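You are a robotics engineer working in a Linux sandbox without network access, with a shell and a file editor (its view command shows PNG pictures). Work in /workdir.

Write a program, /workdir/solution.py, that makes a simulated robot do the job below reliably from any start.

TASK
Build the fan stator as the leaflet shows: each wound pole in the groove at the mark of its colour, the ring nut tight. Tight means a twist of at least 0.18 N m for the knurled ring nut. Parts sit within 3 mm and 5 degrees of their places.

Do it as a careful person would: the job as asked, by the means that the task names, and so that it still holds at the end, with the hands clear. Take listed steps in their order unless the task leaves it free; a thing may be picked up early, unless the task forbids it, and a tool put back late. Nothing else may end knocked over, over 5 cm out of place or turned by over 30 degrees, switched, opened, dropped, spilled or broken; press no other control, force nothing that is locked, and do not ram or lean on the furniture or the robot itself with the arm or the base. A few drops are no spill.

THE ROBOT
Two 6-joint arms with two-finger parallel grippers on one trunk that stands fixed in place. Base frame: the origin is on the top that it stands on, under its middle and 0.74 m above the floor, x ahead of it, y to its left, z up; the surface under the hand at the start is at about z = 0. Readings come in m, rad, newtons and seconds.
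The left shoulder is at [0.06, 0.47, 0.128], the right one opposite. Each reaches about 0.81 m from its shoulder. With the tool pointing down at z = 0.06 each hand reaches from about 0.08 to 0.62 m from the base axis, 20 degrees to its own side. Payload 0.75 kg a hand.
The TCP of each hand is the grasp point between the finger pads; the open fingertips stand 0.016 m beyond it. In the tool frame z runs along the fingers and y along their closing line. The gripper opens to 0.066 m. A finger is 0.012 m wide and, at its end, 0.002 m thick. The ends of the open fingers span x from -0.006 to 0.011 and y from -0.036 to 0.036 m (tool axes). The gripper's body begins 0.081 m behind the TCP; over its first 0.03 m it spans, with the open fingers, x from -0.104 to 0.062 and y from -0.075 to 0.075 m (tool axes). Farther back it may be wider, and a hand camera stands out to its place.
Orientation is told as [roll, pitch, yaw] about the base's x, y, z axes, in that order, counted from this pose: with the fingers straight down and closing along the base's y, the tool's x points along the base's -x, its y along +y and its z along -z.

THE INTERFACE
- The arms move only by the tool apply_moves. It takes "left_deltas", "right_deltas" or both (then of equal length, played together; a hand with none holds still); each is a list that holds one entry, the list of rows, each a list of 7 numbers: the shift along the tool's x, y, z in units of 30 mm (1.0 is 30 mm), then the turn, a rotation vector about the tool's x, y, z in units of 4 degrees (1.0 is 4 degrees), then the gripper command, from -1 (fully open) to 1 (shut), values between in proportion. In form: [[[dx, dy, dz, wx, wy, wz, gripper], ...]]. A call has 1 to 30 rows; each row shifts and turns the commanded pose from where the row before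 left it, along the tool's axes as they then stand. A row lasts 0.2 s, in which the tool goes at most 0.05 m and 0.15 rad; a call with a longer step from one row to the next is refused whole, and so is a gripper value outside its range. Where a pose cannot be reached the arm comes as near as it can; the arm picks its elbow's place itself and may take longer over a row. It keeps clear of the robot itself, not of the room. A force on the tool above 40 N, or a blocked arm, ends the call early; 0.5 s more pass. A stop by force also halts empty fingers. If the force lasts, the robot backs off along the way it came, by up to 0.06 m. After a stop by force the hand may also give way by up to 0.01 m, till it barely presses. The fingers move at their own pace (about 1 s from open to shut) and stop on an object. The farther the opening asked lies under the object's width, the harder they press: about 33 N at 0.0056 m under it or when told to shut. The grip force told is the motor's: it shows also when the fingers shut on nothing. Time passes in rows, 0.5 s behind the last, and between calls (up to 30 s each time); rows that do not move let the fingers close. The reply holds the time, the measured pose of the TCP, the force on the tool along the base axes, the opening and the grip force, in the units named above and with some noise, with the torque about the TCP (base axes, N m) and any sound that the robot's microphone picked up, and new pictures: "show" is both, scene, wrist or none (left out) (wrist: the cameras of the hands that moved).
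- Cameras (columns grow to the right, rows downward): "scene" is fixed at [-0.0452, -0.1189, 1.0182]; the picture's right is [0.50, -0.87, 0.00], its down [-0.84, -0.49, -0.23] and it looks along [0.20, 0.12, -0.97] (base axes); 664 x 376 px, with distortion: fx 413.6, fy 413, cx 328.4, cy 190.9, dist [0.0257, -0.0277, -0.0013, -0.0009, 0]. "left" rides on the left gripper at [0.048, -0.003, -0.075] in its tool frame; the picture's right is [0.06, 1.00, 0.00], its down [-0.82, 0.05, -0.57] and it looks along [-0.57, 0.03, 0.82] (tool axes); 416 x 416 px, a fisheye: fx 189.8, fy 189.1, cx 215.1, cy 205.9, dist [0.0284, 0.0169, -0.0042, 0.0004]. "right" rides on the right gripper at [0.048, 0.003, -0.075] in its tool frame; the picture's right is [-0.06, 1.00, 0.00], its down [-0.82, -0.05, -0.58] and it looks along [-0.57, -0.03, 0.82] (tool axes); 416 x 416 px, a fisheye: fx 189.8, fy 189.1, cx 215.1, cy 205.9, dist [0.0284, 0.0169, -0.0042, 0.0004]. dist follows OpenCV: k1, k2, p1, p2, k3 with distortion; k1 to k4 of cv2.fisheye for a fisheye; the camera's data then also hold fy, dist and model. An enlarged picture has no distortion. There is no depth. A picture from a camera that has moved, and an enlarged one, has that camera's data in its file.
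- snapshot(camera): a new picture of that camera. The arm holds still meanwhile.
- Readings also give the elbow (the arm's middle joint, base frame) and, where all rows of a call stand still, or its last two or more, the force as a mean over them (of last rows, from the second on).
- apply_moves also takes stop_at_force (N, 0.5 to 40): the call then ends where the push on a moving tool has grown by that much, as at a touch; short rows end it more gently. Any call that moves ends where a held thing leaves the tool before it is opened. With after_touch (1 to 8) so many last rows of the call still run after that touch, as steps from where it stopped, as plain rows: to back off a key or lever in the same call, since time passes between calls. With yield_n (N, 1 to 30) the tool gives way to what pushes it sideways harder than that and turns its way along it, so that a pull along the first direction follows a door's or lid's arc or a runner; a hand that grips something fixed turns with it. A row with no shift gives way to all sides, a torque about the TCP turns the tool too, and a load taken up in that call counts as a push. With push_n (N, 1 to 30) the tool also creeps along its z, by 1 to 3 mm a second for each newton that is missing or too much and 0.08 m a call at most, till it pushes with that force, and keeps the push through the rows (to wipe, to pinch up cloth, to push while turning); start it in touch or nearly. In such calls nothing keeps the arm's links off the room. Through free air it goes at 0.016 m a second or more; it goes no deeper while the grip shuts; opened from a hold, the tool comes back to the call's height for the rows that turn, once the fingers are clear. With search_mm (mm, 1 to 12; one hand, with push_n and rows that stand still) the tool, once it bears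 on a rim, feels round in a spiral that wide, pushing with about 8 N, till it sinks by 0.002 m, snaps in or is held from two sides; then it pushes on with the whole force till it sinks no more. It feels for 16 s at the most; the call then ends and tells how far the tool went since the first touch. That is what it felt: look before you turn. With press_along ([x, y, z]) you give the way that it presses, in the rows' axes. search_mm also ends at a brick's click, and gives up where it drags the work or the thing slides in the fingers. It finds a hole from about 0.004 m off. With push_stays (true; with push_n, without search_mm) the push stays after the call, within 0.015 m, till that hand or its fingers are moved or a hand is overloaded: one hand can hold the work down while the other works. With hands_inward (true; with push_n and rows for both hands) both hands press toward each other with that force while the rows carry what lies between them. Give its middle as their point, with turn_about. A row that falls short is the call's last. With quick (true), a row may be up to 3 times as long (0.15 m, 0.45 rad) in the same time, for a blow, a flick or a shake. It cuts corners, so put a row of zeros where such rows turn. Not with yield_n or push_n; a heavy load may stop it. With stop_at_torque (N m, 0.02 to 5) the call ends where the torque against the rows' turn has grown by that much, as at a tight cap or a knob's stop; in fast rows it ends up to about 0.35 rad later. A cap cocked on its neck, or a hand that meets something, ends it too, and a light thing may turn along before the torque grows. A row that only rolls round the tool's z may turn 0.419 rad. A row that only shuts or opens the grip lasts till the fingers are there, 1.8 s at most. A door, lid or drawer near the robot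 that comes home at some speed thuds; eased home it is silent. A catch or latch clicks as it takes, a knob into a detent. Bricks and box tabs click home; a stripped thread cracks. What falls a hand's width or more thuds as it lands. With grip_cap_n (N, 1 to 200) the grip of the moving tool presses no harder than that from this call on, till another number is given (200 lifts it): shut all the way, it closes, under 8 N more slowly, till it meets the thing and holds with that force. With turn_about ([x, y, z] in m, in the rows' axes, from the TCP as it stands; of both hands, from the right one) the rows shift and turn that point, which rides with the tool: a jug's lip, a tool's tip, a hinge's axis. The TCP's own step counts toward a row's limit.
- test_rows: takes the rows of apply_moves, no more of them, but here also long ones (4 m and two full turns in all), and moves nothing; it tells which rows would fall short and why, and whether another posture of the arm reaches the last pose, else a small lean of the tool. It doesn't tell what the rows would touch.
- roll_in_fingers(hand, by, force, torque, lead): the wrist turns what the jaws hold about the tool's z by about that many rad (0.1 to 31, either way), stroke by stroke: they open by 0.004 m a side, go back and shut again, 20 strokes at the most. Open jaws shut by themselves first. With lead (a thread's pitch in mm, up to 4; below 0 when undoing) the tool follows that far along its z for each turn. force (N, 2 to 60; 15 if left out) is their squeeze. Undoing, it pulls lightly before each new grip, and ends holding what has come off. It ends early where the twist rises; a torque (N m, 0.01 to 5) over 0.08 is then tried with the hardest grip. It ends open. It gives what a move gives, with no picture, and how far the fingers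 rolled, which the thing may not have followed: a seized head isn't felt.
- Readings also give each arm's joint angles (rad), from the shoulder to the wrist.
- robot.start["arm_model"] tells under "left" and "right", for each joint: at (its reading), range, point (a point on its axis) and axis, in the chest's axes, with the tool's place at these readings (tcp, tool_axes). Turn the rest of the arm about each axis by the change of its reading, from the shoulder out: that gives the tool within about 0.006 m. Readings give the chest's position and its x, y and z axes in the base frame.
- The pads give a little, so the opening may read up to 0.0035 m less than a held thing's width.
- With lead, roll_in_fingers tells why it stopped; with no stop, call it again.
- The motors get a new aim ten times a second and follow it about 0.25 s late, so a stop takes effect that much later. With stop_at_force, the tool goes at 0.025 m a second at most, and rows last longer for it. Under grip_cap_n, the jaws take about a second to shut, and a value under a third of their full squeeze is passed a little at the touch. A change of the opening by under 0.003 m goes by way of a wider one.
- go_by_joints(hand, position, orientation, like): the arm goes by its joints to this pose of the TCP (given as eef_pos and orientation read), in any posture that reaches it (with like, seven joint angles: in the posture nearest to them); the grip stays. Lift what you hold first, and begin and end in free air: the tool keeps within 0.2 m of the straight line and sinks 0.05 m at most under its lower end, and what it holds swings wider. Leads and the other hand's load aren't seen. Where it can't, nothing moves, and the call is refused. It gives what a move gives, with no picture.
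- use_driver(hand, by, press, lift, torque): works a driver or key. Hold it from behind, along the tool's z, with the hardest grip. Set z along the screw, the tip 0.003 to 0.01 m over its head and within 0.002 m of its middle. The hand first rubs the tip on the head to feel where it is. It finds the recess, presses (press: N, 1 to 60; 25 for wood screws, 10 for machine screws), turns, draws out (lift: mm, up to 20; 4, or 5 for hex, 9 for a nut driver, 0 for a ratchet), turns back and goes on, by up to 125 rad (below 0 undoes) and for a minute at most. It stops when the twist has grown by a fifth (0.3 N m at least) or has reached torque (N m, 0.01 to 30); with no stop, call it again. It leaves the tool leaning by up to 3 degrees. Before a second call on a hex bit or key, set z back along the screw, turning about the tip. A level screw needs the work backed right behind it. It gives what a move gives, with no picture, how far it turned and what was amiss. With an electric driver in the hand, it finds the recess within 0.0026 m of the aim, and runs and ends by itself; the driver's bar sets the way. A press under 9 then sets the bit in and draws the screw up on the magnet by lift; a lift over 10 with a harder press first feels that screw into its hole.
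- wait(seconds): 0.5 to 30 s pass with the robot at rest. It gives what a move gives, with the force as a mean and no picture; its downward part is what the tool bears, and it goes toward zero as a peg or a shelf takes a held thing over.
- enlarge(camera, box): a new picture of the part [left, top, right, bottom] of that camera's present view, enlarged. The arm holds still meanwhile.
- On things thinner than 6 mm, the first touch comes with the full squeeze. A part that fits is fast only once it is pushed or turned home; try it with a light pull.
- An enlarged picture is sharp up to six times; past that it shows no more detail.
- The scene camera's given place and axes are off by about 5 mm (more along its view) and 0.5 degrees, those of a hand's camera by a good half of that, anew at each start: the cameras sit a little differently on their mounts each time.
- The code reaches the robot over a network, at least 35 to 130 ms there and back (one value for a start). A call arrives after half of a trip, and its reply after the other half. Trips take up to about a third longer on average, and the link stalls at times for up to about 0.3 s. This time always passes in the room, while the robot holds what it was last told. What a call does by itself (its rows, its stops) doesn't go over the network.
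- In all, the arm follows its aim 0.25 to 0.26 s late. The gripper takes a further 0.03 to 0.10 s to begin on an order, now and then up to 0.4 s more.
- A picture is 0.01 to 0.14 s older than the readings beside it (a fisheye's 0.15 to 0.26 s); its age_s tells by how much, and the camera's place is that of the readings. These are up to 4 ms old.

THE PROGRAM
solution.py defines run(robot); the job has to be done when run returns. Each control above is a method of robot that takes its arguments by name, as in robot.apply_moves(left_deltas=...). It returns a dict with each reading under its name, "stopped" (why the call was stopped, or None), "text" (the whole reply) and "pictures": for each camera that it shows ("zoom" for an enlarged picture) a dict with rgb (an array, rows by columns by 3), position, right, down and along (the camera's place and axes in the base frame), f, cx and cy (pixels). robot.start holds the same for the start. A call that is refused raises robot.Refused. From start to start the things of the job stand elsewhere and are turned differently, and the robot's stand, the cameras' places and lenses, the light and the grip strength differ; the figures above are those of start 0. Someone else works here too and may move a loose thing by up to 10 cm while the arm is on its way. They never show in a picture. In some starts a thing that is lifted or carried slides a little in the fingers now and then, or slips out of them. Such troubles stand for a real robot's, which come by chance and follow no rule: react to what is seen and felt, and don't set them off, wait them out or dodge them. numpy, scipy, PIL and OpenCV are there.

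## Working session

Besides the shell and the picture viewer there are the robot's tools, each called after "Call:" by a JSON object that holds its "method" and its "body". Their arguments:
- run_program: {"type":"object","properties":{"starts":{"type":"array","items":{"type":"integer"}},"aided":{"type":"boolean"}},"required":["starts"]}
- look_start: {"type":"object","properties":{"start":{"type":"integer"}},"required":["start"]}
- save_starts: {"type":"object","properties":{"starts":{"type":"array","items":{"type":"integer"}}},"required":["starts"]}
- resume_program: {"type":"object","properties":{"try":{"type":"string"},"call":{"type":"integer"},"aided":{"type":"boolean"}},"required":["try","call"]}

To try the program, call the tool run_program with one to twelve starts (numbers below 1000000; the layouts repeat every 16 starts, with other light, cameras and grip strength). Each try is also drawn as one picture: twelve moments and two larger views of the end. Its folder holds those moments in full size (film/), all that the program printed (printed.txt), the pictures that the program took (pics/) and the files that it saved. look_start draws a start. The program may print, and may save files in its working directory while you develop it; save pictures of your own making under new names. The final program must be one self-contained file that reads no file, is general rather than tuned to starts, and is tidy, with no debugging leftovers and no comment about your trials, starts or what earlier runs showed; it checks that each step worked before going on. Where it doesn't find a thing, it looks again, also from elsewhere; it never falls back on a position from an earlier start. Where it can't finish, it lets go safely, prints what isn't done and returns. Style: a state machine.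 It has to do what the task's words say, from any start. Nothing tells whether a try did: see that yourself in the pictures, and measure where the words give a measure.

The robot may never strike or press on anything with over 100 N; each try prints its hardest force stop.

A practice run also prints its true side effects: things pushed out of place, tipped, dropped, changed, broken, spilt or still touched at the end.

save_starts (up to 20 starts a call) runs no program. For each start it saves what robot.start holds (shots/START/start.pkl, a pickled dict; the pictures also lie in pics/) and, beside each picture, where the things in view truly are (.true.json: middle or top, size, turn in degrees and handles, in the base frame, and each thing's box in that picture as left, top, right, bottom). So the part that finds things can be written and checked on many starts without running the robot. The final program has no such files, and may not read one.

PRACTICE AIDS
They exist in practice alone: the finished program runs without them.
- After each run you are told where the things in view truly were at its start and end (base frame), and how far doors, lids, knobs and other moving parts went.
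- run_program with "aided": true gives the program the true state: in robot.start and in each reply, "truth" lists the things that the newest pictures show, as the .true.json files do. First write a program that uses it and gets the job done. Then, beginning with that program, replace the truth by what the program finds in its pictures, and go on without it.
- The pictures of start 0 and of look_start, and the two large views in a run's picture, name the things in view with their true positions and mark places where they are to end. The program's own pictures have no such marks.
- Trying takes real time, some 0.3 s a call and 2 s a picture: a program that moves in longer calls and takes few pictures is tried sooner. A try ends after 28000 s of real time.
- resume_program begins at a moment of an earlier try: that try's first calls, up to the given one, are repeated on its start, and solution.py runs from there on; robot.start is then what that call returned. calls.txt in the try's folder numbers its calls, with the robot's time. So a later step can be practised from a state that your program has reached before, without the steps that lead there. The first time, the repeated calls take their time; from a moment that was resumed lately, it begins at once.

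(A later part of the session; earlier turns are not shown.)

```bash
cd /workdir && sed -n 268,318p src/m_job.py; cat src/e_arm.py
```

```text
        self.sight_load()
        stand = self.planner.any_stand(arm, part, self.move.grasp._replace(frame=inverse(part.hold)))
        if stand is None or self.tries > MOST_TRIES:
            return self.give_up(f"the {part.name} could not be put down")
        self.move = self.move._replace(stand=stand, seat=None)
        return self.set_down

    def set_down(self):
        _, arm, part, grasp, stand, _ = self.move
        if not self.travel(arm, arm.solve(arm.stages(stand @ inverse(part.hold))[3])):
            self.planner.failed.append((arm, stand @ inverse(part.hold)))
            return self.put_aside
        if not self.sight_load() and arm.opening < 1 * MM:
            return self.lose
        self.lookout.look(arm, 0.25)
        if self.bench.gap(apply(stand, part.shape.corners), part).min() < 4 * MM:
            return self.put_aside
        arm.glide(shift(8 * MM * Z) @ stand @ inverse(part.hold))
        arm.press(3)
        self.withdraw(arm, min(grasp.opening, grasp.width + 12 * MM))
        self.lookout.check_on(arm, part)
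        return self.choose

    # ------------------------------------------------------------ fitting a part to the hub

    def aim(self, height):
        """The tool's frame that puts the held part this far above its seat."""
        part = self.move.part
        play = 0.5 * MM * X * (part.shape is POLE)
        return self.bench.hub @ self.move.seat @ shift(play + height * Z) @ inverse(part.hold)

    def misfit(self, part, seat):
        """How far a part's inner end lies beside its seat, how far above it, and by what angle it is off."""
        frame = inverse(self.bench.hub @ seat) @ part.frame
        if part.shape is not POLE:
            return norm(frame[:2, 3]), frame[2, 3], np.arccos(min(frame[2, 2], 1))
        off = apply(frame, DOVETAIL) - DOVETAIL
        return norm(off[:2] - (0.4 * MM, 0)), off[2], norm(turn_vector(frame[:3, :3]))

    def measure(self):
        """Measures hub and held part from one place; returns whether both are as the move needs them."""
        _, arm, part, _, _, seat = self.move
        self.hub_lost = not self.lookout.spot_hub(arm)
        height = self.misfit(part, seat)[1]
        guided = self.bench.hub @ seat @ shift(height * Z) if height < FIRST_TOUCH[part.shape] - 5 * MM else None
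        return not self.hub_lost and self.sight_load(guided=guided)

    def carry(self):
        arm, part = self.move.arm, self.move.part
        height = LET_GO[part.shape] + LIFT
        if part.shape is NUT:
# ---------------------------------------------------------------- one arm: geometry, motion and camera

UPPER_ARM, FOREARM, HAND = np.array([0.0595, 0.0, 0.3]), 0.3, 0.1997
JOINTS = [0, 1, 3, 4, 5, 6]
WIDEST, FINGERTIPS = 66 * MM, np.array([3.3, 0, 16.3]) * MM
DRAW_BACK, HOVER, LIFT = 25 * MM, 40 * MM, 60 * MM
# By how many rad weight (for each metre of reach) and friction keep each joint off its command.
SAG, FRICTION = np.array([0, 0.042, 0.022, 0, 0, 0]), np.array([0.003, 0.016, 0.009, 0.003, 0.005, 0.003])


class Halted(Exception):
    """An arm could not go where it was sent."""


def spin(axis, angles):
    cross = np.cross(np.eye(3), axis)
    angles = np.asarray(angles)[..., None, None]
    return np.eye(3) + np.sin(angles) * cross + (1 - np.cos(angles)) * (cross @ cross)


class Arm(Eye):
    """Joint angles here are the readings plus measured offsets; the tool's frame lies between the fingertips."""

    def __init__(self, robot, side):
        super().__init__(robot, side)
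        model = robot.start["arm_model"][side]
        self.outward = 1 if side == "left" else -1
        self.shoulder = np.add(model["point"][1], robot.start["chest position"])
        self.signs = np.where([1, 0, 0, 1, 0, 1], -self.outward, 1.0)
        self.limits = np.array(model["range"])[JOINTS].T + [[0.12], [-0.12]]
        self.limits[0, [2, 4]] = 0.45, 0.2
        self.offsets, self.bias, self.tips = np.zeros(6), np.zeros(6), FINGERTIPS
        self.opening_asked, self.load = WIDEST, None
        self.read(robot.start)
        self.command = self.reading.copy()
        self.mount = self.mount_given = inverse(self.tcp(self.joints)) @ self.place

    def links(self, joints):
        """Axes of upper arm and forearm, and the TCP's frame, for one or many postures."""
        q = np.moveaxis(np.asarray(joints) * self.signs, -1, 0)
        upper = spin(Z, q[0]) @ spin(Y, q[1])
        fore = upper @ spin(Y, q[2])
        tcp = np.zeros(q.shape[1:] + (4, 4))
        tcp[..., :3, :3], tcp[..., 3, 3] = fore @ spin(Z, q[3]) @ spin(Y, q[4]) @ spin(Z, q[5]), 1
        tcp[..., :3, 3] = self.shoulder + upper @ UPPER_ARM + fore[..., 2] * FOREARM + tcp[..., :3, 2] * HAND
        return upper, fore, tcp

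    def tcp(self, joints):
        return self.links(joints)[2]

    def forward(self, joints):
        return self.tcp(joints) @ shift(self.tips)

    def solve_tcp(self, tcp):
        """Joint angles, elbow up, for one or many frames of the TCP; not a number where out of reach."""
        x, y, z = np.moveaxis(tcp[..., :3, 3] - tcp[..., :3, 2] * HAND - self.shoulder, -1, 0)
        length, crook = norm(UPPER_ARM), np.arctan2(UPPER_ARM[0], UPPER_ARM[2])
        cosine = (x * x + y * y + z * z - length ** 2 - FOREARM ** 2) / (2 * length * FOREARM)
        bend = np.arccos(np.where(np.abs(cosine) < 1, cosine, np.nan))
        waist = np.arctan2(y, x)
        lean = np.arctan2(np.hypot(x, y), z) - np.arctan2(FOREARM * np.sin(bend), length + FOREARM * np.cos(bend))
        wrist = spin(Y, -lean - bend) @ spin(Z, -waist) @ tcp[..., :3, :3]
        return self.signs * np.stack([waist, lean - crook, bend + crook, np.arctan2(wrist[..., 1, 2], wrist[..., 0, 2]),
                                      np.arccos(np.clip(wrist[..., 2, 2], -1, 1)),
                                      np.arctan2(wrist[..., 2, 1], -wrist[..., 2, 0])], -1)

    def solve(self, tool):
        return self.solve_tcp(tool @ shift(-self.tips))

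    def allows(self, joints, spare=0.0):
        return ((joints > self.limits[0] + spare) & (joints < self.limits[1] - spare)).all(-1)

    def stages(self, tool):
        """The tool's frames at a grasp, drawn back from it, hovering over it, and with the part lifted.

        Near the arm's foot the raised tool leans, so that the wrist moves out and the elbow doesn't swing back.
        """
        back = tool @ shift(-DRAW_BACK * Z)
        frames = np.stack([tool, back, shift(HOVER * Z) @ back, shift(LIFT * Z) @ tool], -3)
        wrist = (tool[..., :3, 3] - (HAND + self.tips[2]) * tool[..., :3, 2] - self.shoulder) * (1, 1, 0)
        lean = np.cross(Z, unit(wrist)) * np.clip((0.26 - norm(wrist)) / HAND, 0, 0.4)[..., None]
        leaning = Rotation.from_rotvec(lean).as_matrix() if lean.size else np.eye(3)
        frames[..., 2:, :3, :3] = (leaning @ tool[..., :3, :3])[..., None, :, :]
        return frames

    @property
    def joints(self):
        return self.reading + self.offsets

    @property
    def tool(self):
        return self.forward(self.joints)

    @property
    def rolled(self):
        return self.joints[5] * self.signs[5]

    @property
    def camera(self):
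        return self.tcp(self.joints) @ self.mount

    def screens(self):
        return [(fingers(self.opening + 0.5 * MM, whole=True), inverse(self.camera) @ self.tool)]

    def read(self, reply):
        side = self.name
        rotation = Rotation.from_euler("xyz", reply[side + "_orientation"]).as_matrix() @ TOOL_DOWN
        told = np.array(reply[side + "_joint angles"])[JOINTS]
        finer = wrapped(self.solve_tcp(pose(rotation, reply[side + "_eef_pos"])) - told)
        self.reading = told + finer if np.abs(finer).max() < 0.02 else told
        self.opening, self.torque = reply[side + "_opening"], np.array(reply[side + "_wrist_torque"])
        if self.load:
            self.load.frame = self.tool @ self.load.hold

    def play(self, rows, **options):
        """Plays rows of six numbers; returns why the arm stopped early, or None."""
        grip = np.clip(1 - 2 * self.opening_asked / WIDEST, -1, 1)
        rows = np.c_[rows, np.full(len(rows), grip)].round(9).tolist()
        reply = self.robot.apply_moves(**{self.name + "_deltas": [rows]}, **options)
        self.read(reply)
        return reply["stopped"] or ("out of reach" if "out of reach" in reply["text"] else None)

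    def send(self, commands):
        """Goes through commanded joint angles, with rows put in wherever a step is longer than a row may be."""
        ends = np.vstack([self.command, commands])
        frames = self.tcp(ends)
        steps = np.array([difference(b, a) for a, b in zip(frames, frames[1:])])
        counts = np.maximum(norm(steps[:, :3]) / 0.046, norm(steps[:, 3:]) / 0.14).astype(int) + 1
        ends = np.vstack([ends[:1]] + [np.linspace(a, b, n + 1)[1:] for a, b, n in zip(ends, ends[1:], counts)])
        frames = self.tcp(ends)
        steps = [inverse(a) @ b for a, b in zip(frames, frames[1:])]
        rows = [np.r_[s[:3, 3] / 0.03, turn_vector(s[:3, :3]) / (4 * DEG)] for s in steps]
        for first in range(0, len(rows), 30):
            stopped = self.play(rows[first:first + 30])
            self.command = ends[1:][first:first + 30][-1]
            if stopped or np.abs(self.reading - self.command).max() > 0.15:
                self.synchronise()
                raise Halted(stopped or "the arm fell short")

    def synchronise(self):
        """Stays in place and makes the commanded pose known exactly."""
        self.command = self.reading - self.lag(self.joints, 0)
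        tcp = self.tcp(self.command)
        with contextlib.suppress(self.robot.Refused):
            self.read(self.robot.go_by_joints(
                hand=self.name, position=tcp[:3, 3].tolist(), like=np.insert(self.command, 2, 0).tolist(),
                orientation=Rotation.from_matrix(tcp[:3, :3] @ TOOL_DOWN).as_euler("xyz").tolist()))

    def timed(self, path, stride):
        """Rows along a path of postures, at most stride (m) each, that start and end gently."""
        fine = np.vstack([np.linspace(a, b, 12, endpoint=False) for a, b in zip(path, path[1:])] + [path[-1]])
        frames = self.tcp(fine)
        turns = np.arccos(np.clip((np.einsum("nij,nij->n", frames[1:, :3, :3], frames[:-1, :3, :3]) - 1) / 2, -1, 1))
        cost = np.max([norm(np.diff(frames[:, :3, 3], axis=0)) / stride, turns / min(0.135, 5 * stride),
                       np.abs(np.diff(fine, axis=0)).max(1) / 0.16], axis=0)
        done = np.r_[0, np.cumsum(cost + 1e-9)]
        count = int(done[-1]) + 2
        speeds = np.minimum(np.minimum(np.arange(count), np.arange(count)[::-1]) + 0.5, 1)
        marks = np.cumsum(speeds) / speeds.sum() * done[-1]
        return np.stack([np.interp(marks, done, column) for column in fine.T], -1)

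    def lag(self, joints, directions):
        """By how much weight and friction leave each joint off its command after a move in these directions."""
        reach = norm((self.tcp(joints)[:3, 3] - self.shoulder)[:2])
        return SAG * (reach + 0.05) - FRICTION * directions + self.bias

    def follow(self, path, stride=0.045, free=True):
        """Goes through the postures with commands that lead each joint by its friction; learns in free air."""
        wanted = self.timed(np.vstack([self.joints, path]), stride)
        lag, anchor, directions = self.reading - self.command, self.joints, np.zeros(6)
        commands = []
        for joints in wanted:
            moving = np.abs(joints - anchor) > 0.002
            directions = np.where(moving, np.sign(joints - anchor), directions)
            anchor = np.where(moving, joints, anchor)
            commands.append(joints - self.offsets - np.where(directions, self.lag(joints, directions), lag))
        self.send(commands + commands[-1:] * (2 if stride > 0.02 else 1))
        if free:
            self.bias += np.where(directions, 0.3 * np.clip(self.joints - wanted[-1], -0.01, 0.01), 0)

    def glide(self, goal, stride=0.012, free=True):
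        """Takes the tool along the straight line to a frame."""
        start = self.tool
        step = difference(goal, start)
        shares = np.linspace(0, 1, int(norm(step[:3]) / 0.01 + norm(step[3:]) / 0.1) + 2)[1:]
        path = self.solve(np.array([nudged(start, step * share) for share in shares]))
        if not self.allows(path, -0.1).all():
            raise Halted("out of reach")
        self.follow(path, stride, free)

    def land(self, goal, tolerance=1.5 * MM):
        """Comes to a nearby frame with a small run-up of every joint, so that friction acts alike each time."""
        joints, directions = self.solve(goal), np.array([1, 1, -1, 1, 1, 1])
        if not self.allows(joints, -0.1):
            raise Halted("out of reach")
        for _ in range(3):
            if norm(self.tool[:3, 3] - goal[:3, 3]) < tolerance and np.abs(self.joints - joints).max() < 0.03:
                return
            final = joints - self.offsets - self.lag(joints, directions)
            self.send([final - directions * (2 * FRICTION + 0.01) * share for share in (1, 1, 0.6, 0.35, 0.2, 0.1, 0.05, 0)])
            self.bias += 0.7 * np.clip(self.joints - joints, -0.015, 0.015)

    def close_in(self, goal):
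        """Comes to a frame close to things, and puts right what friction has left over."""
        for tolerance in (0.8 * MM, 1.6 * MM, 2.5 * MM):
            if norm(self.tool[:3, 3] - goal[:3, 3]) > tolerance:
                self.glide(goal, 0.005, free=False)

    def rise_to(self, height):
        """Raises the tool straight up, if it is lower, and leans it where the arm's reach ends."""
        start, toward = self.tool, np.cross(Z, unit((self.shoulder - self.tool[:3, 3]) * (1, 1, 0)))
        if height > start[2, 3]:
            goals = [nudged(start, np.r_[0, 0, height - start[2, 3], toward * lean * DEG]) for lean in (0, 10, -10, 20, -20, 30)]
            self.glide(next((goal for goal in goals if self.allows(self.solve(goal), -0.1)), start), 0.007, free=False)

    def grip(self, opening, **options):
        self.opening_asked = opening
        self.play([np.zeros(6)], **options)

    def take(self, part, hold):
        self.load, part.hold, part.seat = part, hold, None

    def let_go(self, opening):
        if self.load:
            self.load.hold = self.load = None
        if self.opening_asked != opening:
            self.grip(opening)

    def press(self, force, rows=6, **options):
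        """Pushes straight down with this force."""
        self.play([np.zeros(6)] * rows, push_n=force, press_along=(-self.tool[2, :3]).tolist(), **options)
        self.synchronise()

    def roll(self, angle, stride, **options):
        """Turns the last joint alone, clockwise as seen from behind; returns why it stopped early, or None."""
        count = int(abs(angle) / stride) + 1
        for first in range(0, count, 30):
            rows = min(30, count - first)
            stopped = self.play([np.r_[np.zeros(5), angle / count / (4 * DEG)]] * rows, **options)
            self.command = self.command + np.r_[np.zeros(5), angle * rows / count * self.signs[5]]
            if stopped or "push_n" in options:
                self.synchronise()
            if stopped:
                return stopped
        return None

    def sightlines(self, point, distance, leans):
        """Tool frames all round, leaning by these degrees about x and y, from which the camera looks at the point."""
        sight = self.mount[:3, :3] @ (0, -np.sin(15 * DEG), np.cos(15 * DEG))
        focus = shift(self.tips - self.mount[:3, 3] - distance * sight)
        return np.array([tool_down(yaw * DEG, point) @ pose(turn(np.r_[lean, 0] * DEG)) @ focus
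                         for yaw in range(0, 360, 20) for lean in leans])

    def find_fingertips(self):
        """Measures where the open fingertips are; returns whether they showed clearly."""
        view = self.close_up(self.tool[:3, 3], 45 * MM)
        fit = Fit(view, fingers(self.opening, 0.5))
        frame = fit.refine(fit.slide(inverse(self.camera) @ self.tool, 6 * MM), (12, 8, 6, 4, 3, 2), (0.01, 0.003))
        tips = (self.mount @ frame)[:3, 3]
        if fit.quality < 0.4 or norm(tips - self.tips) > 10 * MM:
            return False
        self.tips = tips
        return True
```

```bash
cd /workdir && cat src/a_geometry.py src/b_shapes.py src/i_planner.py
```

```text
import collections
import contextlib
import functools
import itertools

import cv2
import numpy as np
from scipy.optimize import least_squares
from scipy.spatial import ConvexHull
from scipy.spatial.transform import Rotation

MM = 0.001
DEG = np.pi / 180
X, Y, Z = np.eye(3)
TOOL_DOWN = np.diag([-1.0, 1.0, -1.0])


# ---------------------------------------------------------------- poses

def turn(vector):
    return cv2.Rodrigues(np.asarray(vector, float))[0]


def turn_vector(matrix):
    return Rotation.from_matrix(matrix).as_rotvec()


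def pose(rotation=np.eye(3), position=(0, 0, 0)):
    out = np.eye(4)
    out[:3, :3], out[:3, 3] = rotation, position
    return out


def shift(vector):
    return pose(position=vector)


def inverse(frame):
    return pose(frame[:3, :3].T, -frame[:3, :3].T @ frame[:3, 3])


def apply(frame, points):
    return np.asarray(points) @ frame[:3, :3].T + frame[:3, 3]


def nudged(frame, step, pivot=(0, 0, 0)):
    """The frame shifted by step[:3] and turned by step[3:] about its own point pivot."""
    rotation = turn(step[3:]) @ frame[:3, :3]
    return pose(rotation, apply(frame, pivot) + step[:3] - rotation @ pivot)


def difference(goal, frame, pivot=(0, 0, 0)):
    """The step for which nudged(frame, step, pivot) is the goal."""
    return np.r_[apply(goal, pivot) - apply(frame, pivot), turn_vector(goal[:3, :3] @ frame[:3, :3].T)]


def norm(vectors):
    return np.linalg.norm(vectors, axis=-1)


def unit(vectors):
    return vectors / np.maximum(norm(vectors), 1e-12)[..., None]


def heading(angle):
    return np.array([np.cos(angle), np.sin(angle), 0.0])


def wrapped(angle):
    return (angle + np.pi) % (2 * np.pi) - np.pi


def swing(start, end):
    """The smallest rotation that takes one direction to another."""
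    axis = np.cross(start, end)
    return turn(unit(axis) * np.arctan2(norm(axis), start @ end))


def raster(count, cell):
    """A square of points round the origin, in the plane of x and y."""
    steps = (np.arange(count) - (count - 1) / 2) * cell
    return np.stack(np.meshgrid(steps, steps, [0.0]), -1)[:, :, 0]


def tool_down(yaw, position):
    return pose(turn(Z * yaw) @ TOOL_DOWN, position)
# ---------------------------------------------------------------- shapes of the parts

NOTHING, STEEL, PLASTIC, COPPER, CREAM, RED, YELLOW, BLUE, BLACK, BRASS, TRACK, TIN = range(12)


class Shape:
    """A union of convex solids, each given by its corners in mm and its material."""

    def __init__(self, solids, spacing=0.8):
        planes, owners, edges = [], [], []
        for index, (corners, _) in enumerate(solids):
            hull = ConvexHull(np.asarray(corners, float))
            faces = np.unique(hull.equations.round(5), axis=0)
            planes.append(faces)
            owners += [index] * len(faces)
            for i, j in ((i, j) for i, near in enumerate(hull.neighbors) for j in near if i < j):
                first, second = hull.equations[[i, j], :3]
                if first @ second < 0.99999:
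                    a, b = hull.points[np.intersect1d(hull.simplices[i], hull.simplices[j])]
                    count = max(1, round(norm(b - a) / spacing))
                    edges += [np.r_[(a + (b - a) * (k + 0.5) / count) * MM, unit(b - a), first, second, index]
                              for k in range(count)]
        planes, edges = np.vstack(planes), np.array(edges)
        self.normals, self.offsets = planes[:, :3].astype(np.float32), planes[:, 3] * MM
        self.first_plane = np.searchsorted(owners, np.arange(len(solids)))
        self.materials = np.array([material for _, material in solids])
        self.solids = [np.asarray(corners, float) * MM for corners, _ in solids]
        self.corners = np.vstack(self.solids)
        self.centre = (self.corners.min(0) + self.corners.max(0)) / 2
        self.radius = norm(self.corners - self.centre).max()
        self.points, self.tangents, self.left, self.right = np.split(edges[:, :12], 4, axis=1)
        self.owners = edges[:, 12].astype(int)

    def cast(self, eye, directions):
        """Distance to the first solid along each ray from the eye, and that solid's number or -1."""
        slope = self.normals @ directions.T.astype(np.float32)
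        slope[slope == 0] = 1e-9
        reach = -(self.normals @ eye + self.offsets).astype(np.float32)[:, None] / slope
        entries, exits = np.where(slope < 0, reach, 0), np.where(slope > 0, reach, 9)
        distance, solid = np.full(len(directions), 9.0), np.full(len(directions), -1)
        for index, (a, b) in enumerate(zip(self.first_plane, np.r_[self.first_plane[1:], len(slope)])):
            entry = entries[a:b].max(0)
            hit = (entry < exits[a:b].min(0)) & (entry < distance)
            distance[hit], solid[hit] = entry[hit], index
        return distance, solid

    def gap(self, points):
        """How far points lie outside the shape at least; below zero inside it."""
        gaps = norm(points - self.centre) - self.radius
        near = gaps < 45 * MM
        if near.any():
            heights = points[near].astype(np.float32) @ self.normals.T + self.offsets.astype(np.float32)
            gaps[near] = np.maximum.reduceat(heights, self.first_plane, axis=1).min(1)
        return gaps

    def material_of(self, solid):
        return np.where(solid < 0, NOTHING, self.materials[solid])

    def outline(self, eye, wanted):
        """Edge points seen from the eye: place, direction across, foreshortening, material behind and ahead."""
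        sight = unit(self.points - eye)
        front_left, front_right = (sight * self.left).sum(1) < 0, (sight * self.right).sum(1) < 0
        sharp = (self.left * self.right).sum(1) < 0.75
        across = np.cross(sight, self.tangents)
        chosen = wanted & ((front_left ^ front_right) | (front_left & front_right & sharp)) & (norm(across) > 0.2)
        points, across, lengths, owners = self.points[chosen], unit(across[chosen]), norm(across[chosen]), self.owners[chosen]
        depth = norm(points - eye)
        (d0, s0), (d1, s1) = (self.cast(eye, unit(points + side * across - eye)) for side in (-0.15 * MM, 0.15 * MM))
        m0, m1 = self.material_of(s0), self.material_of(s1)
        seen = (np.minimum(d0, d1) > depth - 1.2 * MM) & ((s0 == owners) | (s1 == owners))
        crease = ((m0 == STEEL) | (m0 == BRASS)) & ((s0 == s1) | (np.abs(d0 - d1) > 3 * MM))
        keep = seen & ((m0 != m1) | crease)
        return points[keep], across[keep], lengths[keep], m0[keep], m1[keep]


def prism(polygon, bottom, top):
    return np.array([(x, y, z) for z in (bottom, top) for x, y in polygon], float)


def mirrored(half):
    return list(half) + [(x, -y) for x, y in half]


def circle(radius, count=32):
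    return [radius * heading(2 * np.pi * k / count)[:2] for k in range(count)]


def block(near, far, half_width, bottom, top, bevel=0.0):
    corners = prism(mirrored([(near, half_width), (far, half_width)]), bottom, top)
    inward = np.sign(corners.mean(0) - corners) * bevel
    return np.vstack([corners + inward * (1 - axis) for axis in (X, Y, Z)]) if bevel else corners


def winding(x, half_width, bottom, top, radius):
    arc = [(radius * np.cos(a), radius * np.sin(a)) for a in np.linspace(0, np.pi / 2, 4)]
    return [(x, side * (half_width - radius + dy), z)
            for dy, dz in arc for side in (1, -1) for z in (top - radius + dz, bottom + radius - dz)]


# The hub's frame stands on the bench under the shaft; its x points at a red mark.
GROOVES = 9
PITCH = 2 * np.pi / GROOVES
MARKS = (RED, YELLOW, BLUE)
PLATE_TOP, DISC_TOP, HUB_TOP, SHAFT_TOP = 12 * MM, 18 * MM, 43 * MM, 68 * MM
MARK_RADIUS = 64.25 * MM


def hub_solids():
    corner = np.tan(PITCH / 2)
    flank = np.array([(20.15, 4.97, 0), (26.0, 3.11, 0), (26.0, 26.0 * corner, 0)])
    tooth = np.vstack([flank, flank[:2] * (1, -1, 1) @ turn(Z * PITCH).T])[:, :2]
    turns = [turn(Z * PITCH * k).T for k in range(GROOVES)]
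    core = [(np.array([20.15, 20.15 * corner, 0]) @ t)[:2] for t in turns]
    return ([(prism(circle(69.05, 48), 12, 18), CREAM), (prism(core, 18, 43), STEEL),
             (np.vstack([prism(circle(5.95, 16), 43, 67), prism(circle(5.03, 16), 43, 68)]), STEEL)]
            + [(prism(tooth, 18, 43) @ t, STEEL) for t in turns]
            + [(block(59.7, 68.8, 7, 17.9, 18.1) @ t, MARKS[k % 3]) for k, t in enumerate(turns)])


# A pole's frame is that of the hub turned to its groove and raised to the disc: x runs from dovetail to shoe.
def pole_solids():
    return [(prism(mirrored([(20.5, 4.5), (26.6, 2.5)]), 4.85, 24.9), STEEL),
            (block(26.6, 29.15, 5, 4.85, 24.9), STEEL),
            (block(29.15, 31.55, 8.9, 0, 29.7, 0.5), PLASTIC),
            (winding(31.55, 8, 2, 28, 2.5) + winding(52.2, 12.4, 2, 28, 2.5), COPPER),
            (block(52.2, 54.45, 13.9, 0, 29.7, 0.5), PLASTIC),
            (block(40.7, 54.3, 5.9, 28, 45, 0.7), PLASTIC),
            (prism(mirrored([(54.45, 17), (56.2, 17), (58.0, 9), (58.7, 2)]), 4.85, 24.9), STEEL),
            *((prism(circle(1.35, 14), 44, 45.5) + (47.4, y, 0), TIN) for y in (-3, 3))]


DOVETAIL, TERMINAL = np.array([(23, 0, 5), (47.4, 0, 45)]) * MM


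# The frames of ring and nut lie in the middle of their lower faces.
def ring_solids(*radii):
    bands = zip(radii, itertools.cycle([TRACK, BLACK]))
    return [(prism(circle(27), 0, 10), BLACK)] + [(prism(circle(radius), 5, 10.01 + 0.01 * layer), material)
                                                  for layer, (radius, material) in enumerate(bands)]


def nut_solids(*section):
    return [([radius * heading((k + side) * 18 * DEG) + z * Z for radius, z in section for side in (0, 1)], BRASS)
            for k in range(20)]


@functools.lru_cache(64)
def fingers(opening, spacing=1e4, whole=False):
    """The shape of both fingers, or only of their tapering ends, in a frame between their tips."""
    end = [(-5.1, 0, 0), (5.1, 0.3, 0), (-5.1, 1.5, 0), (5.1, 1.5, 0), (-20.7, 4.5, -46), (20.7, 4.5, -46),
           (-16.1, 15.4, -46), (16.1, 15.4, -46)]
    root = [(x, y, -up) for up, half, outer in ((46, 22, 20), (64, 31, 22), (97, 23, 23))
            for x in (-half, half) for y in (4, outer)]
    return Shape([((np.array(corners) + Y * opening / 2 / MM) * (1, side, 1), BLACK)
                  for corners in [end, root][:1 + whole] for side in (1, -1)], spacing)


@functools.lru_cache(4)
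def assembly(filled):
    """The hub with plain shapes of the poles in these grooves."""
    solids = hub_solids()
    for k in filled:
        pole = [(block(29.15, 31.55, 8.9, 0, 29.7), MARKS[k % 3]), (block(52.2, 54.45, 13.9, 0, 29.7), MARKS[k % 3]),
                (block(40.8, 54.2, 5.8, 28, 44.8), MARKS[k % 3])] + pole_solids()[:2] + pole_solids()[3:7:3]
        solids += [((np.array(corners) + Z * DISC_TOP / MM) @ turn(Z * PITCH * k).T, material) for corners, material in pole]
    return Shape(solids, 2.0 if filled else 1.5)


def turned_over(shape):
    """The motion that takes a round part onto itself with its faces swapped."""
    return pose(turn(X * np.pi), 2 * shape.centre)


def slab(near, far, half_width, bottom, top):
    return Shape([(block(near, far, half_width, bottom, top), NOTHING)], 1e4)


HUB, POLE = assembly(()), Shape(pole_solids(), 0.7)
BOBBIN = Shape([(np.vstack([block(29.15, 31.55, 8.9, 0, 29.7), block(52.2, 54.45, 13.9, 0, 29.7)]), NOTHING)], 1e4)
HUB_CORE = Shape([(prism(circle(26.3, 18), 18, 42.5), STEEL), (prism(circle(5.9, 12), 42, 68), STEEL)], 1e4)
RING, MERGED_RING = Shape(ring_solids(25.2, 23.0, 21.7, 19.5, 18.2, 16.0), 4.0), Shape(ring_solids(25.2, 16.0), 4.0)
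NUT = Shape(nut_solids((6.2, 1), (7.1, 0), (13.55, 0), (13.55, 13), (7.1, 13), (6.2, 12)), 2.0)
NUT_FACE = Shape(nut_solids((7.1, 12.95), (13.5, 12.95), (13.5, 13), (7.1, 13)), 2.0)
# A part goes by its telling colour.
SHAPES = {RED: POLE, YELLOW: POLE, BLUE: POLE, COPPER: RING, BRASS: NUT}
NAMES = {RED: "red pole", YELLOW: "yellow pole", BLUE: "blue pole", COPPER: "connection ring", BRASS: "ring nut"}
LEAFLET_STEPS = [RED] * 3 + [YELLOW] * 3 + [BLUE] * 3 + [COPPER, BRASS]
# ---------------------------------------------------------------- choosing grasps and moves

# How far above its seat each part leaves the fingers, and at what height it first meets the hub.
LET_GO = {POLE: 0.0, RING: 6.5 * MM, NUT: 13.5 * MM}
FIRST_TOUCH = {POLE: 20 * MM, RING: 25 * MM, NUT: 15 * MM}
# At this height a part is lined up; a pole then clears the bobbins of its neighbours.
LINE_UP = {POLE: 38 * MM, RING: 37 * MM, NUT: 27 * MM}
RING_SEAT, NUT_SEAT = HUB_TOP, HUB_TOP + 10 * MM
# A round part that lies upside down is turned over in two quarter turns, by way of a stand on its rim.
TURNING_TILTS = (-49, 49, -131, 131, 180)
RIM_RESTS = [heading(yaw * DEG) for yaw in range(0, 360, 40)]

# A grasp's frame is the tool's in the part's; only a firm one serves for fitting the part to the hub.
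Grasp = collections.namedtuple("Grasp", "frame width opening cost firm")
# A move takes the part to its seat, given in the hub's frame, or else to a stand on the bench.
Move = collections.namedtuple("Move", "cost arm part grasp stand seat")


def grasps_of(shape, centre, width, tilts, reaches, firm_tilts=(), shun=None):
    """Grasps that close along the y of the frame centre, tilted about it, by (depth, rise, cost) of the fingertips."""
    grasps = []
    for flip, tilt, (depth, rise, extra), margin in itertools.product((0, np.pi), tilts, reaches, (14 * MM, 8 * MM)):
        frame = centre @ pose(turn(Y * tilt * DEG), rise * MM * Z) @ tool_down(flip, -depth * MM * Z)
        opening = min(width + margin, WIDEST)
        points = apply(inverse(frame), shape.points)
        if shun and shun.gap(apply(frame, fingers(width).corners)).min() < 2.6 * MM:
            continue
        if all(fingers(gap).gap(points).min() > 1.4 * MM for gap in (width + 4 * MM, opening)):
            firm = tilt in firm_tilts and rise == 0
            if firm and shape is NUT:
                frame = frame @ shift(FINGERTIPS * X)
            awkward = min(abs(tilt), 45) / 100 + 0.6 * (margin < 10 * MM) + 0.5 * (shape is POLE and firm and flip > 0)
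            grasps.append(Grasp(frame, width, opening, extra + awkward, firm))
    return grasps


def all_grasps():
    """A pole is held by its terminal block or, only to shift it, over its body; ring and nut by their rims."""
    terminal, tilts, around = shift(np.array([47.4, 0, 38]) * MM), range(-90, 91, 15), range(0, 360, 15)
    reaches = [(5.5, 0, 0), (4.3, 0, 0.1), (3, 0, 0.2), (3, 2.5, 0.5), (0, 1.5, 0.8), (2, 5, 1.0)]
    plain = [(3, 0, 0.2), (0.5, 0, 0.5)]
    pole = (grasps_of(POLE, terminal, 11.6 * MM, tilts, reaches, (0, 15, 30), BOBBIN)
            + grasps_of(POLE, terminal @ pose(turn(Z * 90 * DEG)), 14 * MM, tilts, reaches, shun=BOBBIN)
            + grasps_of(POLE, pose(turn(X * 90 * DEG), np.array([46.5, 0, 22.5]) * MM), 45 * MM, around, plain)
            + grasps_of(POLE, pose(turn(Z * 90 * DEG), np.array([39.6, 0, 15]) * MM), 38.2 * MM, around, plain)
            + grasps_of(POLE, shift(np.array([30.3, 0, 15]) * MM), 17.8 * MM, range(-165, 0, 15), [(4, 0, 0.4), (2, 0, 0.7)]))
    ring, nut = [], []
    for across in (turn(Z * yaw * DEG) for yaw in range(0, 180, 20)):
        ring += grasps_of(RING, pose(across, RING.centre), 54 * MM, (0, -15, 15, -30, 30) + TURNING_TILTS,
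                          [(2, 0, 0), (0, 0, 0.4)], (-15, 0, 15))
        nut += grasps_of(NUT, pose(across, NUT.centre), 27.8 * MM, (0, -30, 30) + TURNING_TILTS,
                         [(3, 0, 0), (0, 0, 0.4)], (0,))
    return {POLE: pole, RING: ring, NUT: nut}


def resting(shape, up, yaw, spot):
    """The pose of a shape that rests on the spot with this direction of its own upward."""
    rotation = turn(Z * yaw) @ (swing(up, Z) if up[2] > -1 else turn(X * np.pi))
    return pose(rotation, spot - rotation @ shape.centre * (1, 1, 0) - Z * (shape.corners @ up).min())


def spun_like(frame, other):
    """The pose of a round part, spun about its own axis to be most like the other."""
    return pose(swing(other[:3, 2], frame[:3, 2]) @ other[:3, :3], frame[:3, 3])


def centred(hold, grasp):
    """A part's pose in the tool's frame once the closing fingers have pushed it to their middle."""
    return shift(-Y * apply(hold, grasp.frame[:3, 3])[1]) @ hold


class Planner:
    """Finds the next move: to the seat if one grasp serves at both ends, else by way of a stand on the bench."""

    def __init__(self, bench, arms):
        self.bench, self.arms, self.grasps = bench, arms, all_grasps()
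        self.failed = []

    def seats(self, kind):
        """The free places of this kind, each as the list of its poses in the hub's frame."""
        if kind not in MARKS:
            return [[pose(turn(Z * yaw * DEG), Z * (RING_SEAT if kind == COPPER else NUT_SEAT)) for yaw in range(0, 360, 30)]]
        free = [k for k in range(MARKS.index(kind), GROOVES, 3) if k not in self.bench.filled()]
        return [[pose(turn(Z * PITCH * k), DISC_TOP * Z)] for k in free]

    def stands(self, part, ups=(Z,)):
        """Poses in which the part can be put down on a free and flat spot, and what speaks against each."""
        bench = self.bench
        spots = (raster(31, 25 * MM) + bench.middle * (1, 1, 0)).reshape(-1, 3)
        spots = spots[(spots[:, 0] > 0.06) & (spots[:, 0] < bench.middle[0] + 0.12)]
        rim = np.array(circle(part.shape.radius + 4 * MM, 12)) @ np.eye(2, 3)
        heights = 20 * MM - bench.floor_gap(spots[:, None] + rim + 20 * MM * Z)
        spots[:, 2] = heights.max(1)
        room = bench.gap(spots + 20 * MM * Z, part) - part.shape.radius
        chosen = (np.ptp(heights, axis=1) < 0.5 * MM) & (room > 12 * MM)
        costs = 2 * norm(spots - part.middle) + 2 * norm(spots - bench.middle) + 30 * np.maximum(0.04 - room, 0)
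        chosen &= costs <= np.sort(np.r_[costs[chosen], np.full(1001, np.inf)])[1000 // len(ups)]
        turns = np.array([resting(part.shape, up, yaw * DEG, np.zeros(3)) for up in ups for yaw in range(0, 360, 30)])
        frames = np.repeat(turns[None], chosen.sum(), 0)
        frames[..., :3, 3] += spots[chosen, None]
        return frames.reshape(-1, 4, 4), np.repeat(costs[chosen], len(turns))

    def efforts(self, arm, frames, grasps):
        """For each pose of a part and each grasp, how awkward it is for the arm; infinite where out of reach."""
        tools = np.asarray(frames)[:, None] @ np.reshape([grasp.frame for grasp in grasps], (-1, 4, 4))
        lean = np.arccos(np.clip(-tools[..., 2, 2], -1, 1))
        costs = np.full(lean.shape, np.inf)
        near = (lean < 62 * DEG) & (norm(tools[..., :3, 3] - arm.shoulder) < 0.82)
        joints = arm.solve(arm.stages(tools[near]))
        room = np.minimum(joints - arm.limits[0], arm.limits[1] - joints).min((1, 2))
        usable = (room > 0.03) & (np.ptp(joints, axis=1).max(1) < 0.7)
        costs[near] = np.where(usable, 1.5 * lean[near] ** 2 + 3 * np.maximum(0.3 - room, 0), np.inf)
        return costs

    def crowding(self, arm, part, frame, grasp, placing=False):
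        """How little room the hand has for this grasp of the part at this pose; infinite where it has none."""
        joints = arm.solve(arm.stages(frame @ grasp.frame))
        floor = np.clip(self.bench.floor_gap(apply(frame, part.shape.corners)).min(), -4 * MM, 2 * MM)
        opening = min(grasp.opening, grasp.width + 8 * MM) if placing else grasp.opening
        spare = self.bench.clearance(arm, joints, opening, part, floor=floor, alone=True)
        return np.inf if spare.min() < 0 or spare[2:].min() < 4 * MM else max(0, 1 - spare.min() / (5 * MM))

    def allows(self, arm, part, frame, grasp):
        return np.isfinite(self.efforts(arm, [frame], [grasp])[0, 0]) and np.isfinite(self.crowding(arm, part, frame, grasp))

    def repeats(self, arm, tool):
        """How often the arm has failed at about this frame of the tool."""
        return sum(one is arm and norm(difference(tool, other) * np.repeat([15, 1], 3)) < 0.4 for one, other in self.failed)

    def picks(self, arm, part, frame, firm):
        """The best grasps, with their costs, by which the arm can take the part from this pose."""
        grasps = [grasp for grasp in self.grasps[part.shape] if grasp.firm or not firm]
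        costs = self.efforts(arm, [frame], grasps)[0] + [grasp.cost for grasp in grasps]
        picks, served = [], []
        for index in np.argsort(costs)[:np.isfinite(costs).sum()]:
            grasp = grasps[index]
            key = tuple(grasp.frame[:3, :3].round(2).ravel())
            cost = np.inf if key in served else costs[index] + self.crowding(arm, part, frame, grasp)
            if np.isfinite(cost):
                served.append(key)
                picks.append((cost + 1.5 * self.repeats(arm, frame @ grasp.frame), grasp))
        return picks

    def transfers(self, arm, part, picks, goals, costs=0.0):
        """Yields cost, grasp and the goal's number for the ways to put the part down, the likely best first."""
        totals = self.efforts(arm, goals, [grasp for _, grasp in picks]) + [cost for cost, _ in picks] + np.reshape(costs, (-1, 1))
        for index in np.argsort(totals, axis=None)[:min(np.isfinite(totals).sum(), 400)]:
            goal, pick = np.unravel_index(index, totals.shape)
            cost = totals[goal, pick] + self.crowding(arm, part, goals[goal], picks[pick][1], placing=True)
            if np.isfinite(cost):
                yield cost, picks[pick][1], goal

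    def release_poses(self, part, seats):
        return self.bench.hub @ shift(LET_GO[part.shape] * Z) @ np.array(seats)

    def direct(self, part, frame, places):
        """For each place, the best move of the part from this pose to it, or None."""
        picks = [(arm, self.picks(arm, part, frame, True)) for arm in self.arms]
        moves = []
        for seats in places:
            ways = [Move(cost, arm, part, grasp, None, seats[goal]) for arm, own in picks for cost, grasp, goal in
                    itertools.islice(self.transfers(arm, part, own, self.release_poses(part, seats)), 3)]
            moves.append(min(ways, key=lambda move: move.cost, default=None))
        return moves

    def staged(self, part, frame, places):
        """A move to an upright stand from which the part can go straight to one of the places, or None."""
        stands, costs = self.stands(part)
        firm = [grasp for grasp in self.grasps[part.shape] if grasp.firm and grasp.cost < 0.9]
        ends = self.release_poses(part, sum(places, []))
        costs += np.min([(self.efforts(arm, stands, firm) + self.efforts(arm, ends, firm).min(0)
                          + [grasp.cost for grasp in firm]).min(1) for arm in self.arms], 0)
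        return self.aside(part, frame, stands, costs, lambda stand: any(self.direct(part, stand, places)))

    def aside(self, part, frame, stands, costs, leads_on):
        """The best move to one of the stands that passes the test, or None."""
        moves = []
        for arm in self.arms:
            tried = []
            for cost, grasp, goal in self.transfers(arm, part, self.picks(arm, part, frame, False), stands, costs):
                if len(tried) == 8:
                    break
                if all(norm(difference(stands[goal], other) * np.repeat([20, 1], 3)) > 0.9 for other in tried):
                    tried.append(stands[goal])
                    if leads_on(stands[goal]):
                        moves.append(Move(cost, arm, part, grasp, stands[goal], None))
                        break
        return min(moves, key=lambda move: move.cost, default=None)

    def any_stand(self, arm, part, grasp):
        """A stand, upright if may be, for a part that the arm holds by this grasp, or None."""
        for ups in ([Z], POLE_RESTS[1:]) if part.shape is POLE else ([Z], RIM_RESTS, [-Z]):
            stands, costs = self.stands(part, ups)
            for _, _, goal in self.transfers(arm, part, [(0, grasp)], stands, costs):
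                if not self.repeats(arm, stands[goal] @ grasp.frame):
                    return stands[goal]
        return None

    def next_move(self, parts):
        """The next move toward the hub for one of these parts, all of one kind, or None."""
        places = self.seats(parts[0].kind)
        table = [self.direct(part, part.frame, places) for part in parts]
        pairings = [[row[k] for row, k in zip(table, order)] for order in itertools.permutations(range(len(places)), len(parts))]
        moves = min(pairings, key=lambda pairing: sum(move.cost if move else 8 for move in pairing))
        if any(moves):
            return min(filter(None, moves), key=lambda move: move.cost)
        for part in parts:
            move = self.staged(part, part.frame, places)
            if move:
                return move
        for part in parts:
            stands, costs = self.stands(part, POLE_RESTS if part.shape is POLE else RIM_RESTS + [Z])
            move = self.aside(part, part.frame, stands, costs, lambda stand: self.staged(part, stand, places))
            if move:
                return move
        return None

    def hinders(self, other, parts):
        """Whether there would be a move for one of the parts if the other were not there."""
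        self.bench.parts.remove(other)
        move = self.next_move(parts)
        self.bench.parts.append(other)
        return move is not None

    def clearing_move(self, parts):
        """A move that only takes a neighbour, or one of these parts, to a handier place; None if there is none."""
        gaps = {other: min(norm(other.middle - part.middle) for part in parts)
                for other in self.bench.parts if other.seat is None and other not in parts}
        near = sorted((other for other in gaps if gaps[other] < 0.17), key=gaps.get)
        in_the_way = [other for other in near[:4] if self.hinders(other, parts)]
        for part in in_the_way + parts + [other for other in near if gaps[other] < 0.075]:
            stands, costs = self.stands(part, POLE_RESTS if part.shape is POLE else [Z, -Z])
            places = stands[:, :3, 3]
            costs += 8 * np.min([np.abs(norm(places - arm.shoulder) - 0.38) for arm in self.arms], 0)
            costs += np.where(np.min([norm(places - one.middle) for one in parts], 0) < 0.14, 9, 0) + (stands[:, 2, 2] < 0.9)
            move = self.aside(part, part.frame, stands, costs, lambda stand: True)
            if move:
                return move
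        return None
```

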